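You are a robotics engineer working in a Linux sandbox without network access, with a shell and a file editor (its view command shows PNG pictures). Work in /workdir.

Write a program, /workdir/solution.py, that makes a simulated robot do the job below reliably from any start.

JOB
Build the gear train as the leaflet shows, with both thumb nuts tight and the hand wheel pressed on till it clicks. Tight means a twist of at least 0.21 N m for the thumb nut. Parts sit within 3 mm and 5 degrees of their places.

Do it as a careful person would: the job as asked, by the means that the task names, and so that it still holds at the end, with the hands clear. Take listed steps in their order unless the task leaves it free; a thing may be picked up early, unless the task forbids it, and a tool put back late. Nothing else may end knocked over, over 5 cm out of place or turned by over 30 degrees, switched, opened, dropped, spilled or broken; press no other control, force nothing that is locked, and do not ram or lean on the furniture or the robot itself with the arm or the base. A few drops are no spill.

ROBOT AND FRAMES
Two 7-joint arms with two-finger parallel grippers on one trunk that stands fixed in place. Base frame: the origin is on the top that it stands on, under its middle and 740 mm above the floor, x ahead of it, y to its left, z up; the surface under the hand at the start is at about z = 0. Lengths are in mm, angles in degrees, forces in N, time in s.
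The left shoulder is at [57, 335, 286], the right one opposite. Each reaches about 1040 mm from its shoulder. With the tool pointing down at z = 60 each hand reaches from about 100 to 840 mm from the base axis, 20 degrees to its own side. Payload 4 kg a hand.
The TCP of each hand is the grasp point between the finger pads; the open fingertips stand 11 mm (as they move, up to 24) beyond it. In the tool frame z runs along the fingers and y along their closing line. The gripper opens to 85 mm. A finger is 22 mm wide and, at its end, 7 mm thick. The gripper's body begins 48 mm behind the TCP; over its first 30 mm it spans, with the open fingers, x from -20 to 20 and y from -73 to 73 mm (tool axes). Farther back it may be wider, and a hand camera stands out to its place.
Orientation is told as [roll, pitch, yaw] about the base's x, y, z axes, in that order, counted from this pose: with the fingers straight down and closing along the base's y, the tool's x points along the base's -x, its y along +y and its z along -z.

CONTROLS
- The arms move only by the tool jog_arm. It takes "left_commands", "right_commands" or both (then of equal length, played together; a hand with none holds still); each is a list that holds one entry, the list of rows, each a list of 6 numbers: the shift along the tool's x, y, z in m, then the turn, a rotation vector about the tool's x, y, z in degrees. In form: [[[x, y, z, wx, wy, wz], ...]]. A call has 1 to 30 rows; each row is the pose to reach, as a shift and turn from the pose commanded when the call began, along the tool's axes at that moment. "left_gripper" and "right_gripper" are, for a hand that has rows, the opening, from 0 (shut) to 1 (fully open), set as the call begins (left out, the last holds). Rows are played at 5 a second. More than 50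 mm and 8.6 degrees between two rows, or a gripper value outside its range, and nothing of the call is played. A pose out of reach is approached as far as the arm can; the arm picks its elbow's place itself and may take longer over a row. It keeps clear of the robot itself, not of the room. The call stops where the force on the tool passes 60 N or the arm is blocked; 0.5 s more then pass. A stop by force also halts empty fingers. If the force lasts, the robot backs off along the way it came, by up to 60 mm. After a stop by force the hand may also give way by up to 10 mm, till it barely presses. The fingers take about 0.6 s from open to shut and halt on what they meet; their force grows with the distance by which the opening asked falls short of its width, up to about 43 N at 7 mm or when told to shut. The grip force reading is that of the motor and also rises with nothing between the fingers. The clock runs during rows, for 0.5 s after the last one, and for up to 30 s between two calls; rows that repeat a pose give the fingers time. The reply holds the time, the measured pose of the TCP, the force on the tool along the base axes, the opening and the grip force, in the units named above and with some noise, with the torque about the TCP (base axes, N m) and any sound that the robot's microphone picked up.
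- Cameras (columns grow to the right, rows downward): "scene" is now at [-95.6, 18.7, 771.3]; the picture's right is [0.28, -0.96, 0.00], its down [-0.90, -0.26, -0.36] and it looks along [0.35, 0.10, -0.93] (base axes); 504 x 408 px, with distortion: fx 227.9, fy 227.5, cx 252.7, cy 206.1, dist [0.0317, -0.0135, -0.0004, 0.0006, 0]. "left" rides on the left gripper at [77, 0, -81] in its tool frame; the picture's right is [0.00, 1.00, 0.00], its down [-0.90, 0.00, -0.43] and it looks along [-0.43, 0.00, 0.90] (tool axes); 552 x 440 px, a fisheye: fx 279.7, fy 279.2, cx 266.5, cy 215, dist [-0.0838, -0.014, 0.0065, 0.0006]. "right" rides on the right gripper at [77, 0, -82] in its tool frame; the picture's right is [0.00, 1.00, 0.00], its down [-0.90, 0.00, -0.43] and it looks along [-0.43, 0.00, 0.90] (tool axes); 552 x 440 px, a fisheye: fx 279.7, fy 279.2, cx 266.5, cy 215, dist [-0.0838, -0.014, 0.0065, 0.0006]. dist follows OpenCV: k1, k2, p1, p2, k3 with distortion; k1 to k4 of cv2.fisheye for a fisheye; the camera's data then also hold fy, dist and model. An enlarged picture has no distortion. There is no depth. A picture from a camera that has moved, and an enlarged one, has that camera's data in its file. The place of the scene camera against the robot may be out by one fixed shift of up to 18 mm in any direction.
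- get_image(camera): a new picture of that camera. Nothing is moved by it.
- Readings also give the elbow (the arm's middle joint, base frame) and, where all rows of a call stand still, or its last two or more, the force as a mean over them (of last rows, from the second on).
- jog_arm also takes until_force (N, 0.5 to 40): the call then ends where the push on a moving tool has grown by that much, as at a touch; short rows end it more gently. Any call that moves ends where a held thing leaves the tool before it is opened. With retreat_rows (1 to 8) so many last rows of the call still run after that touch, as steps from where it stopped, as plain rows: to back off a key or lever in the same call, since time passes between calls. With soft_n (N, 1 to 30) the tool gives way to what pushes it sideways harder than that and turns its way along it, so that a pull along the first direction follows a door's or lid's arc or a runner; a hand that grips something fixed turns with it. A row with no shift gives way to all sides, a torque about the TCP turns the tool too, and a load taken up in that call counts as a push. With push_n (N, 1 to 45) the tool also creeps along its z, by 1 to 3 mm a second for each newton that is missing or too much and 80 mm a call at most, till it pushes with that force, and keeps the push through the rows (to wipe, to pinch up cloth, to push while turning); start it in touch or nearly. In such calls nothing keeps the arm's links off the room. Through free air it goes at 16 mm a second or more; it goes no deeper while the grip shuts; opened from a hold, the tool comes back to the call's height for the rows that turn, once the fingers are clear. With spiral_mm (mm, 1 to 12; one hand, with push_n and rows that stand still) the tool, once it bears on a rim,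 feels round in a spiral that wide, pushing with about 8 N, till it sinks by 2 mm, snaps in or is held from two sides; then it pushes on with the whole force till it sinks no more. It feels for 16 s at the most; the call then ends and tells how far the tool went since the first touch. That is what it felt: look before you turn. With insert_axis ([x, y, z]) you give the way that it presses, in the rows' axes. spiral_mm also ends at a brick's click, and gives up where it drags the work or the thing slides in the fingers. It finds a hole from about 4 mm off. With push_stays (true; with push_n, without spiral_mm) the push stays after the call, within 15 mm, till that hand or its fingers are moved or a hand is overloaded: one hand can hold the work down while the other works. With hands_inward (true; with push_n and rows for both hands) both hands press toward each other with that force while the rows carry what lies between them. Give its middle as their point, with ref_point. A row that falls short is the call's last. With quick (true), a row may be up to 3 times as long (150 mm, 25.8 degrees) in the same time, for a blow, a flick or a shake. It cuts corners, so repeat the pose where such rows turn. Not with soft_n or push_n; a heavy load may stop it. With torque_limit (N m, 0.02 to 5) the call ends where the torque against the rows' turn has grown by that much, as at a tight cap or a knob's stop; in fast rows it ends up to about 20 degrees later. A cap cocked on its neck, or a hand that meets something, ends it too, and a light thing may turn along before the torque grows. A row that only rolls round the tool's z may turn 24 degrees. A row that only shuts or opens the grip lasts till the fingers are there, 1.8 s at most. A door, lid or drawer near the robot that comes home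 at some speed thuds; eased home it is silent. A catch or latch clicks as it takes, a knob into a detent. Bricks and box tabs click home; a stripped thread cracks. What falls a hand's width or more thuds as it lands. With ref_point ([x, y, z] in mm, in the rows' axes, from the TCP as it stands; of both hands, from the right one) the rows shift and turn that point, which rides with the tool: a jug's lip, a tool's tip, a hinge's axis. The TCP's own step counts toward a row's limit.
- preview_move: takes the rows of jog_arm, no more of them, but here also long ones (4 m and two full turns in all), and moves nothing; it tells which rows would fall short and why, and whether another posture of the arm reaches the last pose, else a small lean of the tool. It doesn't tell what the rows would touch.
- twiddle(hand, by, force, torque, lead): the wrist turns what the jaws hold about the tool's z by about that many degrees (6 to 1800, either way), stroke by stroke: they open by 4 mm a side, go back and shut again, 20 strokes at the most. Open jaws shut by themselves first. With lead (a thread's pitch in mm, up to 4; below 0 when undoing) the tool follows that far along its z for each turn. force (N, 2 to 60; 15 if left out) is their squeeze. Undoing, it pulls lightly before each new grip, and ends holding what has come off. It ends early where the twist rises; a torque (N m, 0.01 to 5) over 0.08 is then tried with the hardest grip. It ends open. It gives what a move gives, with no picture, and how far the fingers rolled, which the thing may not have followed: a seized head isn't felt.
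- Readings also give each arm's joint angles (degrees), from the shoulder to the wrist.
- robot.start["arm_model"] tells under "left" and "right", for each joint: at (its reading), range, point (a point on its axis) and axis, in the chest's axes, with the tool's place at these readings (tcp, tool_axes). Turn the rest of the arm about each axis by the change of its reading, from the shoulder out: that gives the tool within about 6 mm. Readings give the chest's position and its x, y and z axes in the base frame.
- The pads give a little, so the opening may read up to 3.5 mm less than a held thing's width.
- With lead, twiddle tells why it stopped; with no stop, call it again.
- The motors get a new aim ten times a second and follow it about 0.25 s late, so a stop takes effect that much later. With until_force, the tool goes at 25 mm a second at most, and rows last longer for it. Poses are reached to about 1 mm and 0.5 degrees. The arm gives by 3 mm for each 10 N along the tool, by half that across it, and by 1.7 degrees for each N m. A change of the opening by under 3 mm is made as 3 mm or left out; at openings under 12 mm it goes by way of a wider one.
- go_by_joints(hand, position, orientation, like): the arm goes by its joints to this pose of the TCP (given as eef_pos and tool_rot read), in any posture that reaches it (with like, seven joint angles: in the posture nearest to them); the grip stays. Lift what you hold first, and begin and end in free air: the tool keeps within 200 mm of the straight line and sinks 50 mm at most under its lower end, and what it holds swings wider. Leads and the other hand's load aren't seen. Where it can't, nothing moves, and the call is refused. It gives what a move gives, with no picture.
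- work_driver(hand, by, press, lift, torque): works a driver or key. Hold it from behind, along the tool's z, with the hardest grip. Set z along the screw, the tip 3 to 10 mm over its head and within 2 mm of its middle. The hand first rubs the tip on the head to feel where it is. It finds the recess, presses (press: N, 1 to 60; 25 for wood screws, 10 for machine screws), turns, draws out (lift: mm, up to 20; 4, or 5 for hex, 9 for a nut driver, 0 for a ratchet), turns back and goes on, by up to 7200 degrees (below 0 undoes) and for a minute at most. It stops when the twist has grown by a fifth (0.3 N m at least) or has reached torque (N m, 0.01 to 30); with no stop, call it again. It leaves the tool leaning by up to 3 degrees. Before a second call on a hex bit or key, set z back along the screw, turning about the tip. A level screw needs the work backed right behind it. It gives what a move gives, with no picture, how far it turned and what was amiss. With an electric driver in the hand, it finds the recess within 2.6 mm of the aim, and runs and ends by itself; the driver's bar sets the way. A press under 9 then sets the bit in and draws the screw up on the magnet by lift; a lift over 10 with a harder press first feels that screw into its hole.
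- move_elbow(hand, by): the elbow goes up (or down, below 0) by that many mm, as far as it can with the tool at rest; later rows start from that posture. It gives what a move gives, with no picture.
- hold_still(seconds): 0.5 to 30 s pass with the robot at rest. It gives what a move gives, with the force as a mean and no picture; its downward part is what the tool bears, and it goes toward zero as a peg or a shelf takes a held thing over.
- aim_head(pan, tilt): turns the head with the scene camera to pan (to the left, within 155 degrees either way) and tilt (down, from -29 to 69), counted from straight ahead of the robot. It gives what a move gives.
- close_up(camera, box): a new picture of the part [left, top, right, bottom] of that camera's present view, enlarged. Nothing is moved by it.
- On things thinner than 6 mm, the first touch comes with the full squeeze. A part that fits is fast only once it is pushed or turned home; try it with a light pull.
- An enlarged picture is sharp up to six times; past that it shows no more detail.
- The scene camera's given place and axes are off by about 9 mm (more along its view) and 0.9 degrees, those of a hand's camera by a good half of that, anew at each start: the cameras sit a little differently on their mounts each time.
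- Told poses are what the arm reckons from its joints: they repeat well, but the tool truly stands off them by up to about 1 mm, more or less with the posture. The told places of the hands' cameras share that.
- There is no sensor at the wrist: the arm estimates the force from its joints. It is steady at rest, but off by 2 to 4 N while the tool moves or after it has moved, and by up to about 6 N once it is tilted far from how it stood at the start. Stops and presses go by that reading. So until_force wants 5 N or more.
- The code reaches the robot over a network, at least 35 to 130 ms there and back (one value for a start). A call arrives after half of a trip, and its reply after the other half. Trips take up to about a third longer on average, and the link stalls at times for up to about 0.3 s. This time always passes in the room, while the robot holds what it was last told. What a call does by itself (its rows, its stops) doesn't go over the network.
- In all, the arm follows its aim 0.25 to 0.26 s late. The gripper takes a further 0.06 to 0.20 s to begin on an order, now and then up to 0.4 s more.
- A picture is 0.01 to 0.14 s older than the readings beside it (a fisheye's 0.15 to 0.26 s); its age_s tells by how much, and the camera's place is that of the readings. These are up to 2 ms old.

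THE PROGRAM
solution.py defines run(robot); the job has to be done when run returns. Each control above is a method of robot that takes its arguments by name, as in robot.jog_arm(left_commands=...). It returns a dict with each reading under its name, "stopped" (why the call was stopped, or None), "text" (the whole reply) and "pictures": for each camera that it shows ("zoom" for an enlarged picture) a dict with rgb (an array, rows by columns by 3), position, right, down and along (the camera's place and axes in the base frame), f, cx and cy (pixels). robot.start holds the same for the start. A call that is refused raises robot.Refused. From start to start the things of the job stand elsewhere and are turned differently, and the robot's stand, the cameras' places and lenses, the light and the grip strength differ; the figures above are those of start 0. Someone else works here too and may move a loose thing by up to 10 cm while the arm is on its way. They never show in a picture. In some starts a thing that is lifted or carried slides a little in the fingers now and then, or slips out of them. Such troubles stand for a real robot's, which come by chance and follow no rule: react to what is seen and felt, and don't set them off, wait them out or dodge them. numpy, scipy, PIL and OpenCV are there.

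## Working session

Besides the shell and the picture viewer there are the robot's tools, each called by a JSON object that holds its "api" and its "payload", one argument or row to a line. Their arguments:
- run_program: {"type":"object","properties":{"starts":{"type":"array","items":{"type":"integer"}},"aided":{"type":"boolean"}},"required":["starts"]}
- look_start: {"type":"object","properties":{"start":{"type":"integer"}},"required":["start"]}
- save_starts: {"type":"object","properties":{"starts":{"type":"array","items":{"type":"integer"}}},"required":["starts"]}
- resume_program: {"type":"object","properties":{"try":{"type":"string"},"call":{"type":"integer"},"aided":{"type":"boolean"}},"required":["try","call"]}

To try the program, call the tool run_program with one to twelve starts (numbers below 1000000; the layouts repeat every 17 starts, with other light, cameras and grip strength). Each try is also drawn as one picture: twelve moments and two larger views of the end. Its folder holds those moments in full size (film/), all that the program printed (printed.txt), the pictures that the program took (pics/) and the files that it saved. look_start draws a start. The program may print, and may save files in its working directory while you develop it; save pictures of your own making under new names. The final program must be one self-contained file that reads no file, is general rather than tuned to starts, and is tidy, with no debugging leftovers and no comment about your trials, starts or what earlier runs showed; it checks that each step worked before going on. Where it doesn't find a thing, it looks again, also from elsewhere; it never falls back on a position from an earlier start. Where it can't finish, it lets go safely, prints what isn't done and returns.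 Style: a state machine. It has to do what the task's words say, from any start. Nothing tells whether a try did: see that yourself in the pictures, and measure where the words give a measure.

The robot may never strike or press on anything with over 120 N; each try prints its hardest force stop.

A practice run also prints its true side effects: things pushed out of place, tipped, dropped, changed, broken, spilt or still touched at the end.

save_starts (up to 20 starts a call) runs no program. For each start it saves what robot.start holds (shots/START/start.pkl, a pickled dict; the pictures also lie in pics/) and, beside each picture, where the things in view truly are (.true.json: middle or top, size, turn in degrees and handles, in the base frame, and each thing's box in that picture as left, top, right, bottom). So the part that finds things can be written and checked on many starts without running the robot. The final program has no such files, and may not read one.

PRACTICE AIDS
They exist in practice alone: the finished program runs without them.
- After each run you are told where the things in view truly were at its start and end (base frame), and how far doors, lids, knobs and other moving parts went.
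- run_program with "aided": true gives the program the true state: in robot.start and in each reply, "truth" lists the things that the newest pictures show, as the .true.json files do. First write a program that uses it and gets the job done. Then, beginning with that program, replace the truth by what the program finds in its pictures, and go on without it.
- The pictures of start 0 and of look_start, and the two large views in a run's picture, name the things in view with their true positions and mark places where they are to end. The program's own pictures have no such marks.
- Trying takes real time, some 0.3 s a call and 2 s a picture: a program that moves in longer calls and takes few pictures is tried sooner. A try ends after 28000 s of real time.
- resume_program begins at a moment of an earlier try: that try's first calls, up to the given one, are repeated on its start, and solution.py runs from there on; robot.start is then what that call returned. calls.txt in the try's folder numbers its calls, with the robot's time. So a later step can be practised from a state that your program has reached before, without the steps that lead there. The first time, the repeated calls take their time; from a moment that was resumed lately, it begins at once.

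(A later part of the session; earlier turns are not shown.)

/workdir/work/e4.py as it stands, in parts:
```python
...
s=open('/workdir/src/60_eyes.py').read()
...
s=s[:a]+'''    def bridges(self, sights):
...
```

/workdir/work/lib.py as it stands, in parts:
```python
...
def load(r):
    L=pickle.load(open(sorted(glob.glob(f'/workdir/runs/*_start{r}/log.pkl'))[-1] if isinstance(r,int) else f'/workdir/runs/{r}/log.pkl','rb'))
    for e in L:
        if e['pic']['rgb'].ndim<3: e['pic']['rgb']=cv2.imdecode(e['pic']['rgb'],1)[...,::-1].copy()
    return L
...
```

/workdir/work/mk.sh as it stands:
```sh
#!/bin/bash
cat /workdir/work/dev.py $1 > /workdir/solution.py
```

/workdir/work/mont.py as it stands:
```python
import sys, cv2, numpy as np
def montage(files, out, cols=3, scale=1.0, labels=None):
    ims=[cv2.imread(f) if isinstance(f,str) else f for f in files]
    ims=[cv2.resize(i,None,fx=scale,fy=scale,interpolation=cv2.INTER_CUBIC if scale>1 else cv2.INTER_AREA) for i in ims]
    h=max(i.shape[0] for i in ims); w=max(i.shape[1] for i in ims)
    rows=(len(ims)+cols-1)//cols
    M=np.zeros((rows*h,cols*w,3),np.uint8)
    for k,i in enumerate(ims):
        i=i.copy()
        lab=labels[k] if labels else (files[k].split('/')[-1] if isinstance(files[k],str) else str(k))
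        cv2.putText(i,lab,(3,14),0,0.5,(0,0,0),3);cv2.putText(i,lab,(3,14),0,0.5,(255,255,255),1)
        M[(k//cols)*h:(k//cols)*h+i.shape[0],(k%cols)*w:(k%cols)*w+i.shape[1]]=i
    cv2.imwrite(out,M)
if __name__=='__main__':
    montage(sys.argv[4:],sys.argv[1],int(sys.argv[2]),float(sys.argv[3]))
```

```bash
cd /workdir; head -c 3000 runs/036_start230/printed.txt; echo; head -c 9000 runs/036_start230/detail.txt
```

```text
red gear: the left arm fell short
red gear: the left arm fell short
red gear: the left arm fell short
red gear: the left arm fell short
red gear: the left arm fell short
red gear: the left arm fell short
red gear: the left arm fell short
red gear: the left arm fell short
red gear: the left arm fell short
red gear: the left arm fell short
red gear: the left arm fell short
red gear: the left arm fell short
FAILED red gear
yellow gear: the left arm fell short
yellow gear: the left arm fell short
yellow gear: the left arm fell short
yellow gear: the left arm fell short
yellow gear: the left arm fell short
yellow gear: the left arm fell short
yellow gear: the left arm fell short
yellow gear: the left arm fell short
yellow gear: the left arm fell short
yellow gear: the left arm fell short
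yellow gear: the left arm fell short
yellow gear: the left arm fell short
FAILED yellow gear
short spacer: the left arm fell short
short spacer: the left arm fell short
short spacer: the left arm fell short
short spacer: the left arm fell short
short spacer: the left arm fell short
short spacer: the left arm fell short
short spacer: the left arm fell short
short spacer: the left arm fell short
short spacer: the left arm fell short
short spacer: the left arm fell short
short spacer: the left arm fell short
short spacer: the left arm fell short
FAILED short spacer
green gear: the left arm fell short
green gear: the left arm fell short
green gear: the left arm fell short
green gear: the left arm fell short
green gear: the left arm fell short
green gear: the left arm fell short
green gear: the left arm fell short
green gear: the left arm fell short
green gear: the left arm fell short
green gear: the left arm fell short
green gear: the left arm fell short
green gear: the left arm fell short
FAILED green gear
blue pinion: the left arm fell short
blue pinion: the left arm fell short
blue pinion: the left arm fell short
blue pinion: the left arm fell short
blue pinion: the left arm fell short
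blue pinion: the left arm fell short
blue pinion: the left arm fell short
blue pinion: the left arm fell short
blue pinion: the left arm fell short
blue pinion: the left arm fell short
blue pinion: the left arm fell short
blue pinion: the left arm fell short
FAILED blue pinion
long pillar: the left arm fell short
long pillar: the left arm fell short
long pillar: the left arm fell short
long pillar: the left arm fell short
long pillar: the left arm fell short
long pillar: the left arm fell short
long pillar: the left arm fell short
long pillar: the left arm fell short
long pillar: the left arm fell short
long pillar: the left arm fell short
long pillar: the left arm fell short
long pillar: the left arm fell short
FAILED long pillar
Not done: long pillar, long pillar, bearing bridge, thumb nut, thumb nut, hand wheel
calls 74 cpu 1

SURVEY red gear cpu 0
  1 1.0 l [411.2 355.3 320.7 179.6   0. ] w85.2/0 F[ 0.5  0.3 -0.7]    
  2 2.0 r [ 446.3 -109.   320.5  180.    -0.1] w85.2/0 F[1.7 1.2 2.1]    
  3 5.1 l [276.9 617.6 321.3 115.1   0.5] w85.2/0 F[-0.2  0.3 -0.6] {'left_gripper': 1.0}  ['left hand out of reach, approached as far as the arm can: row 11 (row 11: joint 1 at its e'] 
SETBACK the left arm fell short
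RECOVER red gear cpu 0
SURVEY red gear cpu 0
  4 6.2 l [273.7 619.4 322.3 113.9   0.6] w85.2/0 F[-0.5 -0.9 -0.5] {'left_gripper': 1.0}  ['left hand out of reach, approached as far as the arm can: row 1 (row 1: joint 1 at its end'] 
SETBACK the left arm fell short
RECOVER red gear cpu 0
SURVEY red gear cpu 0
  5 7.0 l [272.5 621.  322.3 113.4   0.6] w85.2/0 F[ 0.  -1.5 -0.8] {'left_gripper': 1.0}  ['left hand out of reach, approached as far as the arm can: row 1 (row 1: joint 1 at its end'] 
SETBACK the left arm fell short
RECOVER red gear cpu 0
SURVEY red gear cpu 0
  6 7.8 l [271.2 622.2 323.1 112.9   1.1] w85.2/0 F[ 0.  -1.8 -1. ] {'left_gripper': 1.0}  ['left hand out of reach, approached as far as the arm can: row 1 (row 1: joint 1 at its end'] 
SETBACK the left arm fell short
RECOVER red gear cpu 0
SURVEY red gear cpu 0
  7 8.6 l [270.1 624.  323.8 112.4   1.1] w85.2/0 F[-0.1 -1.3 -0.5] {'left_gripper': 1.0}  ['left hand out of reach, approached as far as the arm can: row 1 (row 1: joint 1 at its end'] 
SETBACK the left arm fell short
RECOVER red gear cpu 0
SURVEY red gear cpu 0
  8 9.5 l [268.9 625.1 324.3 111.4   1.5] w85.2/0 F[-0.2 -1.1 -0.7] {'left_gripper': 1.0}  ['left hand out of reach, approached as far as the arm can: row 1 (row 1: joint 1 at its end'] 
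SETBACK the left arm fell short
RECOVER red gear cpu 0
SURVEY red gear cpu 0
  9 10.3 l [265.5 626.7 324.4 110.9   1.5] w85.2/0 F[ 0.5 -0.1 -0.1] {'left_gripper': 1.0}  ['left hand out of reach, approached as far as the arm can: row 1 (row 1: joint 1 at its end'] 
SETBACK the left arm fell short
RECOVER red gear cpu 0
SURVEY red gear cpu 0
  10 11.1 l [263.5 627.6 325.5 109.9   1.9] w85.2/0 F[ 0.8 -0.7  0. ] {'left_gripper': 1.0}  ['left hand out of reach, approached as far as the arm can: row 1 (row 1: joint 1 at its end'] 
SETBACK the left arm fell short
RECOVER red gear cpu 0
SURVEY red gear cpu 0
  11 11.9 l [262.5 628.9 325.6 109.4   1.9] w85.2/0 F[ 0.  -0.6  0. ] {'left_gripper': 1.0}  ['left hand out of reach, approached as far as the arm can: row 1 (row 1: joint 1 at its end'] 
SETBACK the left arm fell short
RECOVER red gear cpu 0
SURVEY red gear cpu 0
  12 12.8 l [260.7 630.1 326.5 108.8   2.3] w85.2/0 F[-0.4 -0.7 -0.3] {'left_gripper': 1.0}  ['left hand out of reach, approached as far as the arm can: row 1 (row 1: joint 1 at its end'] 
SETBACK the left arm fell short
RECOVER red gear cpu 0
SURVEY red gear cpu 0
  13 13.6 l [257.8 631.3 326.3 107.9   2.5] w85.2/0 F[ 0.4 -0.7 -1.4] {'left_gripper': 1.0}  ['left hand out of reach, approached as far as the arm can: row 1 (row 1: joint 1 at its end'] 
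SETBACK the left arm fell short
RECOVER red gear cpu 0
SURVEY red gear cpu 0
  14 14.4 l [256.3 632.2 327.6 107.4   2.6] w85.2/0 F[-0.4  0.1 -1.9] {'left_gripper': 1.0}  ['left hand out of reach, approached as far as the arm can: row 1 (row 1: joint 1 at its end'] 
SETBACK the left arm fell short
RECOVER red gear cpu 0
FAILED
RECOVER yellow gear cpu 0
SURVEY yellow gear cpu 0
  15 15.2 l [254.7 633.6 328.1 106.8   3.1] w85.2/0 F[-0.1 -1.  -1. ] {'left_gripper': 1.0}  ['left hand out of reach, approached as far as the arm can: row 1 (row 1: joint 1 at its end'] 
SETBACK the left arm fell short
RECOVER yellow gear cpu 0
SURVEY yellow gear cpu 0
  16 16.1 l [254.  635.  328.5 106.3   3.1] w85.2/0 F[-0.3 -0.9 -1. ] {'left_gripper': 1.0}  ['left hand out of reach, approached as far as the arm can: row 1 (row 1: joint 1 at its end'] 
SETBACK the left arm fell short
RECOVER yellow gear cpu 0
SURVEY yellow gear cpu 0
  17 16.9 l [249.7 635.8 328.3 105.3   3.1] w85.2/0 F[-0.1 -0.7 -0.7] {'left_gripper': 1.0}  ['left hand out of reach, approached as far as the arm can: row 1 (row 1: joint 1 at its end'] 
SETBACK the left arm fell short
RECOVER yellow gear cpu 0
SURVEY yellow gear cpu 0
  18 17.8 l [247.7 636.9 329.1 104.8   3.5] w85.2/0 F[ 0.3 -0.7  0.1] {'left_gripper': 1.0}  ['left hand out of reach, approached as far as the arm can: row 1 (row 1: joint 1 at its end'] 
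SETBACK the left arm fell short
RECOVER yellow gear cpu 0
SURVEY yellow gear cpu 0
  19 18.6 l [246.9 638.1 329.3 104.3   3.5] w85.2/0 F[ 1.  -1.  -0.2] {'left_gripper': 1.0}  ['left hand out of reach, approached as far as the arm can: row 1 (row 1: joint 1 at its end'] 
SETBACK the left arm fell short
RECOVER yellow gear cpu 0
SURVEY yellow gear cpu 0
  20 19.4 l [245.7 638.2 329.5 104.3   3.5] w85.2/0 F[ 1.3 -1.  -0.1] {'left_gripper': 1.0}  ['left hand out of reach, approached as far as the arm can: row 1 (row 1: joint 1 at its end'] 
SETBACK the left arm fell short
RECOVER yellow gear cpu 0
SURVEY yellow gear cpu 0
  21 20.2 l [244.9 639.2 330.3 103.8   4. ] w85.2/0 F[ 1.7 -0.6 -0.7] {'left_gripper': 1.0}  ['left hand out of reach, approached as far as the arm can: row 1 (row 1: joint 1 at its end'] 
SETBACK the left arm fell short
RECOVER yellow gear cpu 0
SURVEY yellow gear cpu 0
  22 21.1 l [243.8 639.3 330.3 103.3   4. ] w85.2/0 F[ 1.6 -0.7 -0.7] {'left_gripper': 1.0}  ['left hand out of reach, approached as far as the arm can: row 1 (row 1: joint 1 at its end'] 
SETBACK the left arm fell short
RECOVER yellow gear cpu 0
SURVEY yellow gear cpu 0
  23 21.9 l [242.8 640.3 330.2 103.3   4. ] w85.2/0 F[ 0.8 -0.5 -1.2] {'left_gripper': 1.0}  ['left hand out of reach, approached as far as the arm can: row 1 (row 1: joint 1 at its end'] 
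SETBACK the left arm fell short
RECOVER yellow gear cpu 0
SURVEY yellow gear cpu 0
  24 22.7 l [242.  640.7 331.3 102.8   4. ] w85.2/0 F[ 0.5 -0.6 -1.8] {'left_gripper': 1.0}  ['left hand out of reach, approached as far as the arm can: row 1 (row 1: joint 1 at its end'] 
SETBACK the left arm fell short
RECOVER yellow gear cpu 0
SURVEY yellow gear cpu 0
  25 23.5 l [241.1 641.6 331.2 102.8   4. ] w85.2/0 F[-0.2 -0.8 -1.8] {'left_gripper': 1.0}  ['left hand out of reach, approached as far as the arm can: row 1 (row 1: joint 1 at its end'] 
SETBACK the left arm fell short
RECOVER yellow gear cpu 0
SURVEY yellow gear cpu 0
  26 24.4 l [240.3 641.8 331.3 102.3   4. ] w85.2/0 F[ 0.1 -0.5 -1.7] {'left_gripper': 1.0}  ['left hand out of reach, approached as far as the arm can: row 1 (row 1: joint 1 at its end'] 
SETBACK the left arm fell short
FAILED
RECOVER short spacer cpu 0
SURVEY short spacer cpu 0
  27 25.2 l [239.6 642.8 331.2 102.    4.4] w85.2/0 F[-0.6 -0.7 -2.1] {'left_gripper': 1.0}  ['left hand out of reach, approached as far as the arm can: row 1 (row 1: joint 1 at its end'] 
SETBACK the left arm fell short
RECOVER short spacer cpu 0
SURVEY short spacer cpu 0
  28 26.0 l [238.3 643.  331.3 102.    4.4] w85.2/0 F[-0.7 -0.6 -1.8] {'left_gripper': 1.0}  ['left hand out of reach, approached as far as the arm can: row 1 (row 1: joint 1 at its end'] 
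SETBACK the left arm fell short
RECOVER short spacer cpu 0
SURVEY short spacer cpu 0
  29 26.8 l [237.5 643.6 332.  101.5   4.5] w85.2/0 F[-0.8  0.  -2.1] {'left_gripper': 1.0}  ['left hand out of reach, approached as far as the arm can: row 1 (row 1: joint 1 at its end'] 
SETBACK the left arm fell short
RECOVER short spacer cpu 0
SURVEY short spacer cpu 0
  30 27.6 l [236.6 643.8 332.  101.    4.5] w85.2/0 F[ 0.  -0.3 -1.4] {'left_gripper': 1.0}  ['left hand out of reach, approached as far as the arm can: row 1 (row 1: joint 1 at its end'] 
SETBACK the left arm fell short
RECOVER short spacer cpu 0
SURVEY short spacer cpu 0
  31 28.5 l [235.7 645.  332.2 101.    4.5] w85.2/0 F[ 0.7 -0.5 -1.1] {'left_gripper': 1.0}  ['left hand out of reach, approached as far as the arm can: row 1 (row 1: joint 1 at its end'] 
SETBACK the left arm fell short
RECOVER short spacer cpu 0
SURVEY short spacer cpu 0
  32 29.3 l [234.7 645.  332.  100.5   4.9] w85.2/0 F[ 1.2  0.6 -0.6] {'left_gripper': 1.0}  ['left hand out of reach, approached as far as the arm can: row 1 (row 1: joint 1 at its end'] 
SETBACK the left arm fell short
RECOVER short spacer cpu 0
SURVEY short spacer cpu 0
  33 30.1 l [234.5 645.4 332.3 100.5   5. ] w85.2/0 F[0.3 0.2 0.4] {'left_gripper': 1.0}  ['left hand out of reach, approached as far as the arm can: row 1 (row 1: joint 1 at its end'] 
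SETBACK the left arm fell short
RECOVER short spacer cpu 0
SURVEY short spacer cpu 0
  34 30.9 l [233.2 645.8 333.7 100.    5. ] w85.2/0 F[0.5 0.  0. ] {'left_gripper': 1.0}  ['left hand out of reach, approached as far as the arm can: row 1 (row 1: joint 1 at its end'] 
SETBACK the left arm fell short
RECOVER short spacer cpu 1
SURVEY short spacer cpu 1
  35 31.8 l [232.3 646.7 333.3 100.    5. ] w85.2/0 F[ 0.6 -0.4 -0.5] {'left_gripper': 1.0}  ['left hand out of reach, approached as far as the arm can: row 1
```

```bash
cd /workdir; cat dev/log.py; cat work/lib.py; cat mk.sh; ls runs/036_start230 shots
```

```text
# ======== dev logging
import pickle, time as _time
np.set_printoptions(precision=1,suppress=True,linewidth=200)
LOG=[]; DET=open('detail.txt','w'); CUR={}
def det(*a): print(*a,file=DET); DET.flush()
_call=Link.__call__
CAP=1500
def _snap(b):
    P=lambda p:(p.kind.name,p.foot.copy(),p.yaw,p.tilt,p.quality,p.checked)
    return dict(parts=[P(p) for p in b.bench.parts],mounted=[P(p) for p in b.bench.mounted],part=b.part and P(b.part),plate=b.bench.plate,leaflet=b.bench.leaflet,arms=[(a.mount.copy(),a.plate) for a in b.arms],mount=b.eyes.mount.copy(),woods=dict(b.eyes.woods))
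def _logged(self,control,**k):
    CUR['all']=CUR.get('all',0)+1
    if CUR['all']>CAP or _time.process_time()>900: raise RuntimeError('dev cap')
    r=_call(self,control,**k); b=CUR.get('b')
    st=CUR.get('state','')
    if control=='preview_move':
        if 'fall short' in r['text']: det('     preview',r['text'][:170])
        return r
    if control in('close_up','get_image'):
        for n,p in r['pictures'].items():
            LOG.append(dict(state=st,tag=st,cam=k['camera'],pic=dict(p,rgb=cv2.imencode('.jpg',p['rgb'][...,::-1],[cv2.IMWRITE_JPEG_QUALITY,98,cv2.IMWRITE_JPEG_SAMPLING_FACTOR,cv2.IMWRITE_JPEG_SAMPLING_FACTOR_444])[1]),snap=_snap(b),truth=r.get('truth'),read={a:v for a,v in self.readings.items() if a not in('pictures','truth','text')},step=len(STEPS)-len(b.steps),grip=b.grip and dict(width=b.grip.hold.width,foot=b.grip.foot.copy(),lean=b.grip.lean,sense=b.grip.sense),kind=b.part.kind.name if b.part else None))
        CUR['n']=CUR.get('n',0)+1; det('   pic',len(LOG)-1,k['camera'])
        return r
    CUR['n']=CUR.get('n',0)+1
    side='left' if 'left_commands' in k else 'right' if 'right_commands' in k else k.get('hand')
    if control in('move_elbow','go_by_joints'): det('  ',control,np.array(r[side+'_joint angles']),r['stopped'] or '')
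    elif side:
        arm=[a for a in b.arms if a.side==side][0]; s=''
        if b.part is not None and r.get('truth'):
            c=[t for t in r['truth'] if t['name']==b.part.kind.name]
            if c:
                t=min(c,key=lambda t:np.linalg.norm(np.array(t['centre'])-arm.position)); v=arm.axes.T@(np.array(t['centre'])-arm.position)
                s=f"| {t['centre']} rel {v} tilt {t['tilt']} z {t['foot_top_z']}"
                if b.grip is not None and st in('carry','grasp','set_down','seat','align') and arm.opening<b.part.kind.width+4:
                    if CUR.get('g') is not b.grip: CUR['g']=b.grip; CUR['v']=v
                    if np.linalg.norm(v-CUR['v'])>2: s+=' !!SLIDE'; print('SLIDE',b.part.kind.name,st,v-CUR['v'],t['tilt']); CUR['v']=v
        ex=[x[:90] for x in r['text'].split('\n') if not x.startswith(('left_','right_','chest','head pan','time')) and 'allow' not in x and 'stopped in' not in x]
        opts={a:v for a,v in k.items() if 'commands' not in a and a!='hand'}
        det(f"  {CUR['n']} {r['time']} {side[0]} {arm.pose} w{arm.opening}/{r[side+'_grasp_force']:.0f} F{np.array(r[side+'_wrist_force'])}",opts or '',(r['stopped'] or '')[-150:-60] if control=='jog_arm' and 'commanded' in (r['stopped'] or '') else r['stopped'] or '',ex or '',s)
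    return r
Link.__call__=_logged
def _wrap(name):
    f=getattr(Builder,name)
    def g(self):
        CUR['b']=self; CUR['state']=name; det(name.upper(),self.steps[0].kind.name if self.steps else '', 'cpu',round(_time.process_time()))
        try: r=f(self)
        except Setback as e: det('SETBACK',e); raise
        if name in('approach','examine','search','take_stock','inspect'):
            ps=self.bench.parts if name=='take_stock' else self.candidates() if self.steps and name!='inspect' else []
            T=[t for t in (LOG[-1]['truth'] or [])]
            for p in ps:
                c=sorted([t for t in T if t['name']==p.kind.name],key=lambda t:distance(t['centre'],p.foot))[:1]
                det('   part',p.kind.name,p.foot,f'yaw {p.yaw:.0f} tilt {p.tilt:.0f} q {p.quality:.2f}','checked'*p.checked,*[f"| err {p.place((0,0,p.kind.height/2))-t['centre']} tilt {t['tilt']}" for t in c])
            if name in('examine','search'): print(name[0].upper(),end=' ')
        if name=='choose_grasp':
            p=self.plan; det('  plan',p.arm.side,self.part.foot,np.array(list(vars(p.hold).values())),round(p.goal_heading),p.spot)
            if self.part.fallen or p.hold.room<16: print(('R' if p.hold.rights(self.part) else 'M')+'t'*(p.hold.room<16),end=' ')
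        return r
    setattr(Builder,name,g)
for _n in STATES: 
    if hasattr(Builder,_n): _wrap(_n)
_run=run
def run(robot):
    try: _run(robot)
    finally:
        pickle.dump(LOG,open('log.pkl','wb')); det('END cpu',_time.process_time()); print('calls',CUR.get('n'),'cpu',round(_time.process_time()))
_park=Arm.park
def _p(self):
    _park(self); det('   parked',self.side,np.array(self.reading('joint angles')))
Arm.park=_p
import glob,pickle,sys,os
src=''.join(open(f).read() for f in sorted(glob.glob('/workdir/src/*.py')))
exec(compile(src,'solution_src','exec'))
sys.path.insert(0,'/workdir/work')
from mont import montage
np.set_printoptions(precision=2,suppress=True,linewidth=200)
KINDS={k.name:k for k in (RED,YELLOW,GREEN,SPACER,PINION,PILLAR,BRIDGE,NUT,WHEEL)}
def load(r):
    L=pickle.load(open(sorted(glob.glob(f'/workdir/runs/*_start{r}/log.pkl'))[-1] if isinstance(r,int) else f'/workdir/runs/{r}/log.pkl','rb'))
    for e in L:
        if e['pic']['rgb'].ndim<3: e['pic']['rgb']=cv2.imdecode(e['pic']['rgb'],1)[...,::-1].copy()
    return L
FULL=[54,57,61,62,64,66]; PART=[20,22,27,28]; SURV=[68,69,70,72,73,75,76,77,80,82,84]
def tparts(truth): return [Part(KINDS[t['name']],np.array([*t['centre'][:2],t['foot_top_z'][0]]),t['yaw'] if t['name']=='bearing bridge' else 0) for t in truth or [] if t['name'] in KINDS and t['tilt']<3]
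def tplate(L):
    t=[t for e in L[:8] for t in e['truth'] if t['name']=='bearing bridge'][0]
    return np.array([*(np.array([*t['centre'][:2],0])-85*direction(t['yaw']+90)),t['yaw']])
def tleaf(L):
    t=([t for e in L for t in e['truth'] or [] if t['name']=='leaflet']+[None])[0]
    if t is None: return np.full(4,np.nan)
    return np.array([*(np.array([*t['centre'][:2],0])-93.5*direction(t['yaw']+90)),t['yaw']])
#!/bin/bash
# mk.sh aid | log | final
cd /workdir
case $1 in
 aid) cat src/[1-5]*.py src/7*.py dev/aid.py dev/states.py dev/log.py > solution.py;;
 log) cat src/*.py dev/states.py dev/log.py $2 > solution.py;;
 final) cat src/*.py > solution.py;;
esac
python3 -m pyflakes solution.py 2>/dev/null | head; python3 -c "import ast;ast.parse(open('/workdir/solution.py').read())"; wc -l solution.py
runs/036_start230:
calls.txt
detail.txt
film
film.png
log.pkl
pics
printed.txt
solution.py

shots:
0
1
10
11
12
13
14
15
16
18
19
2
20
21
22
23
24
25
27
28
3
31
33
34
35
36
37
38
39
4
5
6
7
8
9
```

```bash
cd /workdir; cat src/10_model.py
```

```text
"""Builds the gear train of the leaflet with a two-armed robot, as a state machine.

Lengths are in mm, angles in degrees and forces in N, all in the robot's base frame.
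A hand pose is (x, y, z, heading, lean): the heading points to the hand's camera side,
and the lean tips the fingers toward that side. A placement is (x, y, z, yaw).
"""
import copy
import functools
import itertools
import math
import re
from dataclasses import dataclass, field, replace

import cv2
import numpy as np
from scipy.ndimage import map_coordinates
from scipy.spatial.transform import Rotation

# ---------------------------------------------------------------------------- the kit


@dataclass(frozen=True)
class Kind:
    name: str
    colours: tuple
    profile: tuple      # (radius, bottom, top) of each round section, from the foot up
    width: float        # across the place where it is held
    grip: float         # height of the fingertips over its foot while it is held
    safe_tilt: float    # from which it surely settles back on its foot
    falls: tuple = ()   # the tilts at which it may come to rest on a level top

    @property
    def height(self):
        return max(top for _, _, top in self.profile)

    @property
    def radius(self):
        return max(radius for radius, _, _ in self.profile)

    @property
    def centre(self):
        """The height of its centre of mass."""
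        radii, bottoms, tops = np.transpose(self.profile)
        return np.average((bottoms + tops) / 2, weights=radii ** 2 * (tops - bottoms))


RED = Kind("red gear", ("red",), ((23, 0, 8), (7.5, 8, 40)),
           width=15, grip=14, safe_tilt=40, falls=(90, 121))
YELLOW = Kind("yellow gear", ("yellow",), ((12, 0, 10), (23, 10, 18), (7.5, 18, 40)),
              width=15, grip=22, safe_tilt=40, falls=(40, 90, 131))
GREEN = Kind("green gear", ("green",), ((12, 0, 10), (23, 10, 18), (7.5, 18, 30)),
             width=15, grip=21.5, safe_tilt=65, falls=(90, 148))
SPACER = Kind("short spacer", ("grey", "white"), ((7.5, 0, 10),),
              width=15, grip=1.8, safe_tilt=20, falls=(90,))
PINION = Kind("blue pinion", ("blue",), ((7.5, 0, 40), (11.5, 20, 28), (5.8, 40, 64)),
              width=12, grip=42, safe_tilt=7, falls=(73, 103))
PILLAR = Kind("long pillar", ("black", "murky"), ((9, 0, 43),),
              width=18, grip=15, safe_tilt=9, falls=(90,))
BRIDGE = Kind("bearing bridge", ("white",), ((13, 0, 6),),
              width=26, grip=-3, safe_tilt=5)
NUT = Kind("thumb nut", ("orange",), ((8, 0, 3), (13, 3, 15)),
           width=28, grip=2.5, safe_tilt=20, falls=(90, 180))
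WHEEL = Kind("hand wheel", ("purple",), ((10, 0, 10), (16.5, 10, 22)),
             width=35, grip=6, safe_tilt=15, falls=(55, 90, 180))
TEETH_OUT = 1.12            # teeth and lobes stand so far out, relative to the profiles


@dataclass(frozen=True)
class Step:
    kind: Kind
    station: float      # along the row of pins
    seat: float         # height of the part's foot once it is home
    entry: float        # height of its foot where it meets its pin
    let_go: float       # height of its foot at which the hand is done lowering it
    meshes: bool = False


STEPS = (
    Step(RED, -54, 12, 63, 12),
    Step(YELLOW, -18, 12, 63, 12, meshes=True),
    Step(SPACER, 18, 12, 63, 33),
    Step(GREEN, 18, 22, 63, 22, meshes=True),
    Step(PINION, 54, 12, 46, 12, meshes=True),
    Step(PILLAR, -98, 10, 73, 10),
    Step(PILLAR, 98, 10, 73, 10),
    Step(BRIDGE, 0, 53, 76, 53),
    Step(NUT, -98, 59, 73, 66),
    Step(NUT, 98, 59, 73, 66),
    Step(WHEEL, 54, 66, 76, 67),
)

PLATE_HALF = (127.5, 46.0)
PLATE_TOP = 10.0
PINS = ((-98, 73), (-54, 63), (-18, 63), (18, 63), (54, 46), (98, 73))     # station and top
PIN_RADIUS = 4.0
BRIDGE_HALF = (112.0, 13.0)
BRIDGE_RING = 54.0
STAND_OFFSET = 85.0         # from the row of pins to the bridge on its stand
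STAND_HALF = (72.0, 16.0)
STAND_POST = 46.0
STAND_TOP = 16.0
RACK_OFFSET = (220.0, 28.0, 0.0)    # of the small plate with pegs
RACK_HALF = (71.0, 17.0)
RACK_TOP = 6.0
RACK_PEGS = (-48.0, 0.0, 48.0)
LEAFLET_HALF_WIDTH = 211.0
LEAFLET_DEPTH = 190.0
LEAFLET_RIDGE = (150.0, 260.0)  # behind and above the middle of its front edge
TOOTH_HEIGHT = 10.0
THREAD_LEAD = 1.25

# ---------------------------------------------------------------------------- geometry

TOOL_DOWN = np.diag([-1.0, 1.0, -1.0])
UP = np.array([0.0, 0.0, 1.0])
BALL = np.array([way / np.linalg.norm(way) for way in itertools.product((-1, 0, 1), repeat=3)
                 if any(way)])


class Setback(Exception):
    """An action did not go as planned."""


def cheapest(options, cost):
    """The options whose cost is not endless, the cheapest first."""
    costs = [cost(option) for option in options]
    return [options[i] for i in np.argsort(costs, kind="stable") if costs[i] < math.inf]


def wrap(angle):
    return (angle + 180.0) % 360.0 - 180.0


def direction(angle):
    return np.array([math.cos(math.radians(angle)), math.sin(math.radians(angle)), 0.0])


def bearing(vector):
    vector = np.asarray(vector)
    return np.degrees(np.arctan2(vector[..., 1], vector[..., 0]))


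def distance(a, b):
    """Distance as seen from above."""
    return math.hypot(a[0] - b[0], a[1] - b[1])


def to_base(placement, points):
    """Points given in a placed thing's own frame, in the base frame."""
    axes = np.array([direction(placement[3]), direction(placement[3] + 90), UP])
    return np.asarray(points, float) @ axes + placement[:3]


def to_local(placement, points):
    axes = np.array([direction(placement[3]), direction(placement[3] + 90), UP])
    return (np.asarray(points, float) - placement[:3]) @ axes.T


def attitude(poses):
    """The tool's axes (as columns) at one pose or at many."""
    poses = np.asarray(poses, float)
    angles = np.stack([poses[..., 4], poses[..., 3] + 180.0], -1)
    return Rotation.from_euler("yz", angles, degrees=True).as_matrix() @ TOOL_DOWN


def at_height(pose, z):
    return np.array([pose[0], pose[1], z, *pose[3:]])


def subdivide(waypoints, step, turn):
    """Poses along the waypoints, without the first, at most so far apart."""
    poses = []
    for a, b in zip(waypoints, waypoints[1:]):
        change = b - a
        count = max(1, math.ceil(np.linalg.norm(change[:3]) / step),
                    math.ceil(np.linalg.norm(change[3:]) / turn))
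        poses += [a + change * (i + 1) / count for i in range(count)]
    return np.array(poses)


def disc(centre, radius, count=24):
    angles = np.linspace(0, 2 * np.pi, count, endpoint=False)
    return np.asarray(centre, float) + radius * np.c_[np.cos(angles), np.sin(angles), 0 * angles]


def cylinder(centre, radius, bottom, top):
    return np.concatenate([disc((*centre[:2], z), radius) for z in (bottom, top)])


def grid(xs, ys, z=0.0):
    return np.array([(x, y, z) for x in xs for y in ys], float)


def rectangle(half, z, count=2):
    """Points round a level rectangle, so many on each side."""
    corners = np.array([(1, 1), (-1, 1), (-1, -1), (1, -1), (1, 1)]) * half
    sides = [np.linspace(a, b, count - 1, endpoint=False) for a, b in zip(corners, corners[1:])]
    return np.c_[np.concatenate(sides), np.full(4 * (count - 1), z)]


def slab(half, bottom, top, count=2):
    return np.concatenate([rectangle(half, z, count) for z in (bottom, top)])


@functools.cache
def shape(kind):
    """The convex pieces of a part, each as points in the part's own frame."""
    if kind is BRIDGE:
        return [slab(BRIDGE_HALF, 0, kind.height, 7)]
    return [cylinder((0, 0), *section) for section in kind.profile]


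@dataclass(eq=False)
class Part:
    kind: Kind
    foot: np.ndarray    # the middle of its underside
    yaw: float = 0.0    # the way that it tilts; of the bridge, the way to its ring
    tilt: float = 0.0
    quality: float = 1.0    # how well it matched the picture that showed it
    checked: bool = False   # whether a look from several sides has told how it lies

    def place(self, points):
        turn = Rotation.from_euler("yz", [self.tilt, self.yaw], degrees=True)
        return np.asarray(points, float) @ turn.as_matrix().T + self.foot

    @property
    def solids(self):
        return [self.place(solid) for solid in shape(self.kind)]

    @property
    def points(self):
        return np.concatenate(self.solids)

    @property
    def middle(self):
        return self.place((0, 0, self.kind.centre))

    @property
    def bottom(self):
        return self.points[:, 2].min()

    @property
    def fallen(self):
        return abs(self.tilt) > 12

    @property
    def toppled(self):
        return self.fallen and self.kind is not BRIDGE

    @property
    def colours(self):
        """A toppled nut shows its brass neck."""
        return self.kind.colours + (("yellow",) if self.kind is NUT and self.toppled else ())

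    @property
    def directed(self):
        """Whether its yaw matters."""
        return self.fallen and self.tilt < 168 or self.kind is BRIDGE

    def moved(self, shift, yaw=0.0, tilt=0.0):
        """The part as it lies after a shift and a turn about its middle."""
        turned = replace(self, yaw=self.yaw + yaw, tilt=self.tilt + tilt)
        return replace(turned, foot=self.foot + shift + self.middle - turned.middle)
```

```bash
cd /workdir; python3 - <<'E'
import pickle,glob,numpy as np
np.set_printoptions(precision=0,suppress=True,linewidth=200)
for d in sorted(glob.glob('shots/*'),key=lambda s:int(s.split('/')[1])):
    try: s=pickle.load(open(d+'/start.pkl','rb'))
    except Exception as e: continue
    print(d, np.array(s['left_eef_pos']),np.array(s['left_tool_rot']),np.array(s['left_joint angles']),'|',np.array(s['right_eef_pos']),np.array(s['right_tool_rot']),np.array(s['right_joint angles']))
np.set_printoptions(precision=3)
for side in ('left','right'):
  for k,v in s['arm_model'][side].items(): print(k,np.array(v).tolist())
E
head -5 runs/036_start230/calls.txt | cut -c1-400
```

```text
shots/0 [469. 274. 318.] [ 0.  0. -0.] [-30.  23. -55.  86.  19.  81. 154.] | [373. -45. 353.] [ 0.  0. -0.] [ 43.  15.   2.  80.  -0.  85. 138.]
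shots/1 [449. 305. 343.] [-0. -0. -0.] [-46.  28. -79.  86.  28.  88. 148.] | [372. -55. 331.] [0. 0. 0.] [ 33.  15. -11.  85.   3.  80. 136.]
shots/2 [490. 391. 280.] [ 0. -0.  0.] [  29.   24.   56.   90.  -21.   76. -151.] | [375. -42. 324.] [-0. -0. -0.] [ 36.  17.  -9.  84.   3.  80. 135.]
shots/3 [404. 475. 283.] [0. 0. 0.] [  20.   14.   54.  101.  -12.   72. -143.] | [376.  16. 374.] [0. 0. 0.] [ 47.  22.  -1.  67.   0.  91. 132.]
shots/4 [460.  -7. 376.] [ 0.  0. -0.] [ 40.  30.   0.  54.  -0.  96. 140.] | [ 435. -614.  271.] [ 0. -0.  0.] [ -26.   24.   17.   84.   -7.   74. -136.]
shots/5 [543.  10. 289.] [0. 0. 0.] [ 27.  40. -14.  53.   9.  88. 141.] | [ 461. -425.  328.] [ 0. -0.  0.] [  32.   22.   66.   88.  -20.   83. -145.]
shots/6 [458. -36. 376.] [0. 0. 0.] [ 42.  33.  -0.  48.   0.  99. 137.] | [ 397. -542.  375.] [-0.  0.  0.] [  -8.   12.   32.   82.   -6.   88. -141.]
shots/7 [413. 354. 305.] [0. 0. 0.] [116. -44.  74. 101.  42.  93. 134.] | [456. -58. 284.] [0. 0. 0.] [ 24.  26. -17.  79.   8.  77. 139.]
shots/8 [441. 318. 344.] [0. 0. 0.] [127. -44.  74.  91.  43. 101. 131.] | [374. -44. 306.] [ 0.  0. -0.] [ 36.  17.  -8.  87.   2.  76. 135.]
shots/9 [450. 306. 347.] [ 0. -0.  0.] [-47.  38. -93.  86.  38.  96. 137.] | [373. -44. 293.] [0. 0. 0.] [ 36.  17.  -8.  89.   2.  74. 135.]
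shots/10 [461. 408. 292.] [-0.  0.  0.] [  30.   20.   57.   93.  -17.   76. -150.] | [375. -31. 322.] [0. 0. 0.] [ 40.  17.  -5.  83.   2.  80. 135.]
shots/11 [410. 475. 326.] [0. 0. 0.] [   1.   10.   28.   93.   -5.   78. -152.] | [376. -13. 335.] [-0.  0. -0.] [ 46.  19.   2.  78.  -1.  83. 136.]
shots/12 [388. 382. 298.] [ 0. -0.  0.] [106. -39.  74. 105.  38.  88. 142.] | [376.  23. 272.] [ 0.  0. -0.] [ 48.  24.  -0.  82.   0.  74. 132.]
shots/13 [440. 319. 344.] [ 0. -0.  0.] [-51.  28. -82.  88.  28.  88. 149.] | [451. -92. 299.] [ 0.  0. -0.] [ 12.  24. -30.  81.  12.  78. 138.]
shots/14 [439. 448. 330.] [0. 0. 0.] [  24.   16.   56.   90.  -13.   81. -148.] | [377.  11. 309.] [ 0. -0. -0.] [ 47.  22.   0.  79.   0.  79. 133.]
shots/15 [442. 317. 348.] [ 0. -0. -0.] [-50.  29. -84.  87.  29.  90. 148.] | [450. -94. 291.] [0. 0. 0.] [  9.  24. -33.  82.  13.  77. 137.]
shots/16 [408. 476. 370.] [ 0.  0. -0.] [  19.   11.   52.   87.   -8.   87. -147.] | [375.  32. 291.] [0. 0. 0.] [ 49.  24.   0.  78.   0.  77. 131.]
shots/18 [485. 426. 339.] [ 0.  0. -0.] [   8.   18.   30.   81.   -9.   84. -158.] | [374. -45. 306.] [0. 0. 0.] [ 36.  17.  -8.  87.   2.  76. 136.]
shots/19 [441. 318. 333.] [ 0. -0.  0.] [-49.  25. -76.  89.  24.  85. 153.] | [368. -77. 341.] [0. 0. 0.] [ 27.  13. -16.  86.   4.  82. 137.]
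shots/20 [472. 500. 354.] [ 0. -0.  0.] [   7.   21.   45.   77.  -15.   88. -144.] | [376.  24. 280.] [0. 0. 0.] [ 48.  24.  -0.  81.   0.  75. 132.]
shots/21 [452. -82. 283.] [0. 0. 0.] [ 36.  40. -23.  57.  15.  86. 125.] | [ 411. -635.  296.] [-0. -0.  0.] [ -35.   22.   10.   81.   -4.   77. -136.]
shots/22 [459.  -3. 376.] [0. 0. 0.] [ 36.  30.  -8.  54.   4.  96. 138.] | [ 367. -277.  331.] [0. 0. 0.] [116. -31.  72. 103.  30.  88. 132.]
shots/23 [460. -12. 375.] [ 0.  0. -0.] [ 35.  31. -11.  52.   6.  97. 136.] | [ 428. -502.  306.] [ 0. -0.  0.] [  10.   17.   47.   92.  -12.   77. -141.]
shots/24 [388. 381. 313.] [0. 0. 0.] [106. -39.  73. 103.  37.  90. 143.] | [453. -80. 317.] [0. 0. 0.] [ 19.  23. -21.  77.   8.  81. 140.]
shots/25 [453. 300. 330.] [0. 0. 0.] [130. -42.  81.  91.  41.  96. 132.] | [453. -77. 294.] [ 0. -0.  0.] [ 20.  24. -20.  80.   8.  77. 140.]
shots/27 [426. 338. 325.] [ 0. -0.  0.] [120. -42.  75.  96.  41.  95. 135.] | [376. -14. 373.] [0. 0. 0.] [ 45.  18.   0.  72.  -0.  90. 135.]
shots/28 [424. 340. 317.] [0. 0. 0.] [122. -48.  71.  98.  45.  99. 129.] | [376.  -8. 278.] [ 0.  0. -0.] [ 44.  21.  -1.  86.   0.  73. 134.]
shots/31 [392. 494. 346.] [0. 0. 0.] [   7.    9.   40.   92.   -6.   82. -146.] | [376.  13. 289.] [0. 0. 0.] [ 47.  22.   0.  81.   0.  76. 133.]
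shots/33 [477. 485. 320.] [ 0. -0.  0.] [  14.   23.   52.   83.  -18.   83. -142.] | [377.  12. 313.] [ 0.  0. -0.] [ 47.  22.   0.  78.   0.  80. 133.]
shots/34 [440. 320. 355.] [ 0. -0. -0.] [124. -37.  80.  89.  37.  96. 139.] | [371. -62. 273.] [0. 0. 0.] [ 32.  16. -12.  94.   4.  70. 136.]
shots/35 [444. 314. 347.] [0. 0. 0.] [-49.  38. -95.  87.  38.  96. 137.] | [375. -28. 286.] [0. 0. 0.] [ 42.  19.  -3.  88.   1.  74. 136.]
shots/36 [512. 359. 273.] [0. 0. 0.] [  39.   34.   72.   88.  -33.   82. -145.] | [452. -82. 271.] [0. 0. 0.] [ 12.  26. -31.  83.  14.  74. 136.]
shots/37 [412. 473. 323.] [ 0. -0.  0.] [  31.   17.   70.   94.  -16.   80. -139.] | [376.   7. 290.] [0. 0. 0.] [ 46.  22.  -0.  82.   0.  76. 133.]
shots/38 [458. -33. 364.] [0. 0. 0.] [ 44.  32.   3.  51.  -2.  96. 139.] | [ 429. -534.  341.] [-0.  0. -0.] [  -7.   16.   31.   83.   -8.   83. -143.]
shots/39 [453.  79. 346.] [-0.  0.  0.] [ 19.  23. -20.  72.   8.  86. 141.] | [ 508. -417.  292.] [ 0. -0.  0.] [  28.   30.   64.   85.  -27.   82. -143.]
at [19.45, 22.68, -20.53, 72.35, 7.76, 86.25, 141.03]
range [[-175.0, 175.0], [-126.0, 126.0], [-175.0, 175.0], [2.0, 145.0], [-175.0, 175.0], [-117.0, 117.0], [-175.0, 175.0]]
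point [[60.0, 330.0, -128.3], [61.8, 335.1, 0.0], [140.4, 314.1, 194.1], [213.0, 282.1, 389.1], [370.7, 146.2, 376.5], [452.7, 79.6, 369.7], [452.7, 79.3, 202.3]]
axis [[0.0, 0.0, -1.0], [0.333, 0.9429, 0.0], [0.3636, -0.1284, 0.9227], [0.6169, 0.7753, -0.1352], [0.7754, -0.6282, -0.0644], [0.6295, 0.777, -0.0004], [0.0005, -0.0009, -1.0]]
slides [False, False, False, False, False, False, False]
tcp [452.7, 79.1, 60.2]
tool_axes [[-1.0, 0.0007, -0.0005], [0.0007, 1.0, -0.0009], [0.0005, -0.0009, -1.0]]
at [28.19, 30.15, 64.44, 84.56, -27.29, 82.28, -143.22]
range [[-175.0, 175.0], [-126.0, 126.0], [-175.0, 175.0], [2.0, 145.0], [-175.0, 175.0], [-117.0, 117.0], [-175.0, 175.0]]
point [[60.0, -330.0, -128.3], [62.5, -334.7, 0.0], [158.7, -290.4, 182.0], [254.9, -235.8, 361.0], [423.4, -354.7, 330.2], [507.6, -417.4, 316.1], [507.9, -417.2, 148.6]]
axis [[0.0, 0.0, 1.0], [-0.4724, 0.8814, 0.0], [-0.4427, -0.2373, -0.8647], [0.4837, 0.7488, -0.4531], [-0.7936, 0.5936, 0.1337], [0.5991, 0.8007, 0.0014], [-0.0013, -0.0008, 1.0]]
slides [False, False, False, False, False, False, False]
tcp [508.1, -417.1, 6.6]
tool_axes [[-1.0, 0.0005, -0.0013], [0.0005, 1.0, 0.0008], [0.0013, 0.0008, -1.0]]
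1 1.0 s jog_arm
2 2.0 s jog_arm
3 5.1 s jog_arm
4 6.2 s jog_arm
5 7.0 s jog_arm
```

{"api": "save_starts", "payload": {
  "starts": [230]
}}

```text
shots/230: start.pkl, pics/000_scene.true.json, pics/000_right.true.json, pics/000_left.true.json
```

```bash
cd /workdir; python3 - <<'E'
import pickle,glob,numpy as np
np.set_printoptions(precision=0,suppress=True,linewidth=200)
s=pickle.load(open('shots/230/start.pkl','rb'))
print(np.array(s['left_eef_pos']),np.array(s['left_tool_rot']),np.array(s['left_joint angles']),np.array(s['left_elbow']),'|',np.array(s['right_eef_pos']),np.array(s['right_tool_rot']),np.array(s['right_joint angles']))
E
grep -h -m2 -B3 "parked" runs/03[3-6]_start*/detail.txt | grep -E "parked|go_by|move_elbow" | head -80
```

```text
[411. 355. 292.] [ 0.  0. -0.] [-130.  -46.  -72.  100.  -43.   96. -120.] [248.  88. 574.] | [ 447. -109.  288.] [ 0. -0.  0.] [  7.  23. -33.  85.  13.  76. 139.]
   move_elbow [-26.7  14.   67.9  96.  -13.4  78.7  16.7] 
   parked left [-26.7  14.   67.9  96.  -13.4  78.7  16.7]
   parked right [-55.3   9.   29.7  95.3  -4.7  77.    5.7]
   go_by_joints [-75.7   9.1   5.6  94.5  -1.2  76.9   1.3] 
   parked left [-75.7   9.1   5.6  94.5  -1.2  76.9   1.3]
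   move_elbow [-35.7  11.6  54.3  95.3  -9.2  78.2  11.5] 
   parked right [-35.7  11.6  54.3  95.3  -9.2  78.2  11.5]
   parked left [-91.5   9.5 -13.7  94.    2.5  76.8  -2.4]
   move_elbow [-46.5   9.4  39.8  95.4  -5.7  77.3   7.4] 
   parked right [-46.5   9.4  39.8  95.4  -5.7  77.3   7.4]
   move_elbow [-37.6  10.9  51.8  96.   -8.7  77.4  10.8] 
   parked left [-37.6  10.9  51.8  96.   -8.7  77.4  10.8]
   move_elbow [-41.8  10.2  46.1  95.7  -7.5  77.2   9.2] 
   parked right [-41.8  10.2  46.1  95.7  -7.5  77.2   9.2]
   go_by_joints [-76.3   8.2   4.6  95.   -0.9  76.6   1. ] 
   parked left [-76.3   8.2   4.6  95.   -0.9  76.6   1. ]
   move_elbow [-51.3   9.2  34.1  95.3  -5.   77.3   6.4] 
   parked right [-51.3   9.2  34.1  95.3  -5.   77.3   6.4]
   move_elbow [-44.5  10.   42.9  95.4  -6.8  77.6   8.5] 
   parked left [-44.5  10.   42.9  95.4  -6.8  77.6   8.5]
   move_elbow [-26.6  14.1  67.7  95.9 -13.2  78.8  16.2] 
   parked right [-26.6  14.1  67.7  95.9 -13.2  78.8  16.2]
   move_elbow [-39.2  10.7  49.9  95.8  -8.5  77.6  10.6] 
   parked left [-39.2  10.7  49.9  95.8  -8.5  77.6  10.6]
   move_elbow [-26.5  14.5  68.5  96.  -13.8  79.   17. ] 
   parked right [-26.5  14.5  68.5  96.  -13.8  79.   17. ]
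   go_by_joints [-75.4   8.6   5.9  94.7  -1.2  76.6   1.1] 
   parked left [-75.4   8.6   5.9  94.7  -1.2  76.6   1.1]
   move_elbow [-36.7  11.1  52.6  95.4  -8.7  77.9  11. ] 
   parked right [-36.7  11.1  52.6  95.4  -8.7  77.9  11. ]
   move_elbow [-49.6   9.4  36.6  95.4  -5.7  77.3   7.1] 
   parked left [-49.6   9.4  36.6  95.4  -5.7  77.3   7.1]
   move_elbow [-37.6  10.9  51.5  95.7  -8.5  77.5  10.6] 
   parked right [-37.6  10.9  51.5  95.7  -8.5  77.5  10.6]
   move_elbow [-41.9  10.   45.9  95.6  -7.2  77.4   8.8] 
   parked left [-41.9  10.   45.9  95.6  -7.2  77.4   8.8]
   move_elbow [-35.9  11.3  53.9  95.7  -9.1  77.8  11.5] 
   parked right [-35.9  11.3  53.9  95.7  -9.1  77.8  11.5]
   parked left [-51.7   8.9  34.   95.5  -5.4  76.9   6.7]
   move_elbow [-35.6  10.9  53.9  95.9  -8.9  77.5  11. ] 
   parked right [-35.6  10.9  53.9  95.9  -8.9  77.5  11. ]
   parked left [-107.4   11.   -33.    93.8    6.    76.9   -6.3]
   move_elbow [-37.5  11.4  52.2  95.4  -9.4  77.9  11.5] 
   parked right [-37.5  11.4  52.2  95.4  -9.4  77.9  11.5]
   go_by_joints [-78.8   8.5   2.2  94.8  -0.9  76.4   1.4] 
   parked left [-78.8   8.5   2.2  94.8  -0.9  76.4   1.4]
   move_elbow [-26.4  14.4  68.2  96.  -13.5  78.8  16.8] 
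   parked right [-26.4  14.4  68.2  96.  -13.5  78.8  16.8]
   move_elbow [-41.5  10.2  46.4  95.9  -7.4  77.1   9.2] 
   parked left [-41.5  10.2  46.4  95.9  -7.4  77.1   9.2]
   move_elbow [-40.4  10.5  48.2  95.5  -8.2  77.6  10.2] 
   parked right [-40.4  10.5  48.2  95.5  -8.2  77.6  10.2]
   move_elbow [-36.5  11.   53.3  96.   -9.1  77.5  11. ] 
   parked left [-36.5  11.   53.3  96.   -9.1  77.5  11. ]
   move_elbow [-32.1  12.4  59.5  95.6 -10.7  78.3  13.4] 
   parked right [-32.1  12.4  59.5  95.6 -10.7  78.3  13.4]
   parked left [-62.3   8.8  21.5  94.9  -3.6  77.    4.5]
   move_elbow [-60.3   8.6  23.5  95.1  -3.6  76.8   4.5] 
   parked right [-60.3   8.6  23.5  95.1  -3.6  76.8   4.5]
   parked left [-85.7   9.   -6.5  94.4   1.   76.8  -0.8]
   parked right [-52.9   9.   32.5  95.3  -5.1  77.1   6.5]
   go_by_joints [-80.3   8.4  -0.2  94.9   0.2  76.4   0.1] 
   parked left [-80.3   8.4  -0.2  94.9   0.2  76.4   0.1]
   move_elbow [-25.9  14.3  68.9  96.1 -13.6  78.7  16.8] 
   parked right [-25.9  14.3  68.9  96.1 -13.6  78.7  16.8]
   move_elbow [-31.9  12.3  59.8  96.  -10.9  78.1  13.4] 
   parked left [-31.9  12.3  59.8  96.  -10.9  78.1  13.4]
   move_elbow [-45.9   9.7  41.1  95.3  -6.4  77.4   7.9] 
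   parked right [-45.9   9.7  41.1  95.3  -6.4  77.4   7.9]
   move_elbow [-39.3  10.2  49.2  95.7  -7.9  77.5   9.8] 
   parked left [-39.3  10.2  49.2  95.7  -7.9  77.5   9.8]
   move_elbow [-42.3  10.3  45.8  95.5  -7.4  77.6   9.2] 
   parked right [-42.3  10.3  45.8  95.5  -7.4  77.6   9.2]
   move_elbow [-28.8  12.3  63.5  96.3 -11.2  78.1  13.9] 
   parked left [-28.8  12.3  63.5  96.3 -11.2  78.1  13.9]
   parked right [-62.2   8.6  21.4  95.2  -3.3  76.7   4.1]
   move_elbow [-43.2   9.8  44.1  95.7  -6.8  77.1   8.5] 
   parked left [-43.2   9.8  44.1  95.7  -6.8  77.1   8.5]
   move_elbow [-40.4   9.9  47.7  95.9  -7.4  77.4   9.3] 
   parked right [-40.4   9.9  47.7  95.9  -7.4  77.4   9.3]
```

```bash
cd /workdir; cat runs/036_start240/printed.txt | cut -c1-200 | head -60; grep -n "SETBACK" runs/036_start240/detail.txt | head -30
```

```text
SLIDE red gear carry [-51.1 -48.3  94.5] 131
red gear: the left arm was stopped in row 10 (left hand): the held thing left the tool
E R red gear: jog_arm was refused: row 1 steps farther than a row can; nothing moved
red gear: the right arm was stopped in row 15 (right hand): the arm was blocked (upper arm on something outside)
red gear: jog_arm was refused: row 1 steps farther than a row can; nothing moved
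E DROP yellow gear at [-129.   -5.  144.]
E DROP short spacer at [-187. -107.  124.]
E R E E M DROP blue pinion at [-117. -119.  129.]
E R blue pinion: jog_arm was refused: row 1 steps farther than a row can; nothing moved
blue pinion: jog_arm was refused: row 1 steps farther than a row can; nothing moved
blue pinion: no clear way for the left arm
blue pinion: no clear way for the left arm
blue pinion: no clear way for the left arm
blue pinion: no clear way for the left arm
blue pinion: no clear way for the left arm
blue pinion: no clear way for the left arm
blue pinion: no clear way for the left arm
blue pinion: no clear way for the left arm
FAILED blue pinion
long pillar: no clear way for the left arm
long pillar: no clear way for the left arm
long pillar: no clear way for the left arm
long pillar: no clear way for the left arm
long pillar: no clear way for the left arm
long pillar: no clear way for the left arm
long pillar: no clear way for the left arm
long pillar: no clear way for the left arm
long pillar: no clear way for the left arm
long pillar: no clear way for the left arm
long pillar: no clear way for the left arm
long pillar: no clear way for the left arm
FAILED long pillar
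While clearing the hands: no clear way for the left arm
Not done: long pillar, long pillar, bearing bridge, thumb nut, thumb nut, hand wheel
calls 415 cpu 34
92:SETBACK the left arm was stopped in row 10 (left hand): the held thing left the tool
149:SETBACK jog_arm was refused: row 1 steps farther than a row can; nothing moved
156:SETBACK the right arm was stopped in row 15 (right hand): the arm was blocked (upper arm on something outside)
179:SETBACK jog_arm was refused: row 1 steps farther than a row can; nothing moved
638:SETBACK jog_arm was refused: row 1 steps farther than a row can; nothing moved
643:SETBACK jog_arm was refused: row 1 steps farther than a row can; nothing moved
647:SETBACK no clear way for the left arm
651:SETBACK no clear way for the left arm
655:SETBACK no clear way for the left arm
659:SETBACK no clear way for the left arm
663:SETBACK no clear way for the left arm
667:SETBACK no clear way for the left arm
671:SETBACK no clear way for the left arm
675:SETBACK no clear way for the left arm
680:SETBACK no clear way for the left arm
684:SETBACK no clear way for the left arm
688:SETBACK no clear way for the left arm
692:SETBACK no clear way for the left arm
696:SETBACK no clear way for the left arm
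700:SETBACK no clear way for the left arm
704:SETBACK no clear way for the left arm
708:SETBACK no clear way for the left arm
712:SETBACK no clear way for the left arm
716:SETBACK no clear way for the left arm
720:SETBACK no clear way for the left arm
724:SETBACK no clear way for the left arm
```

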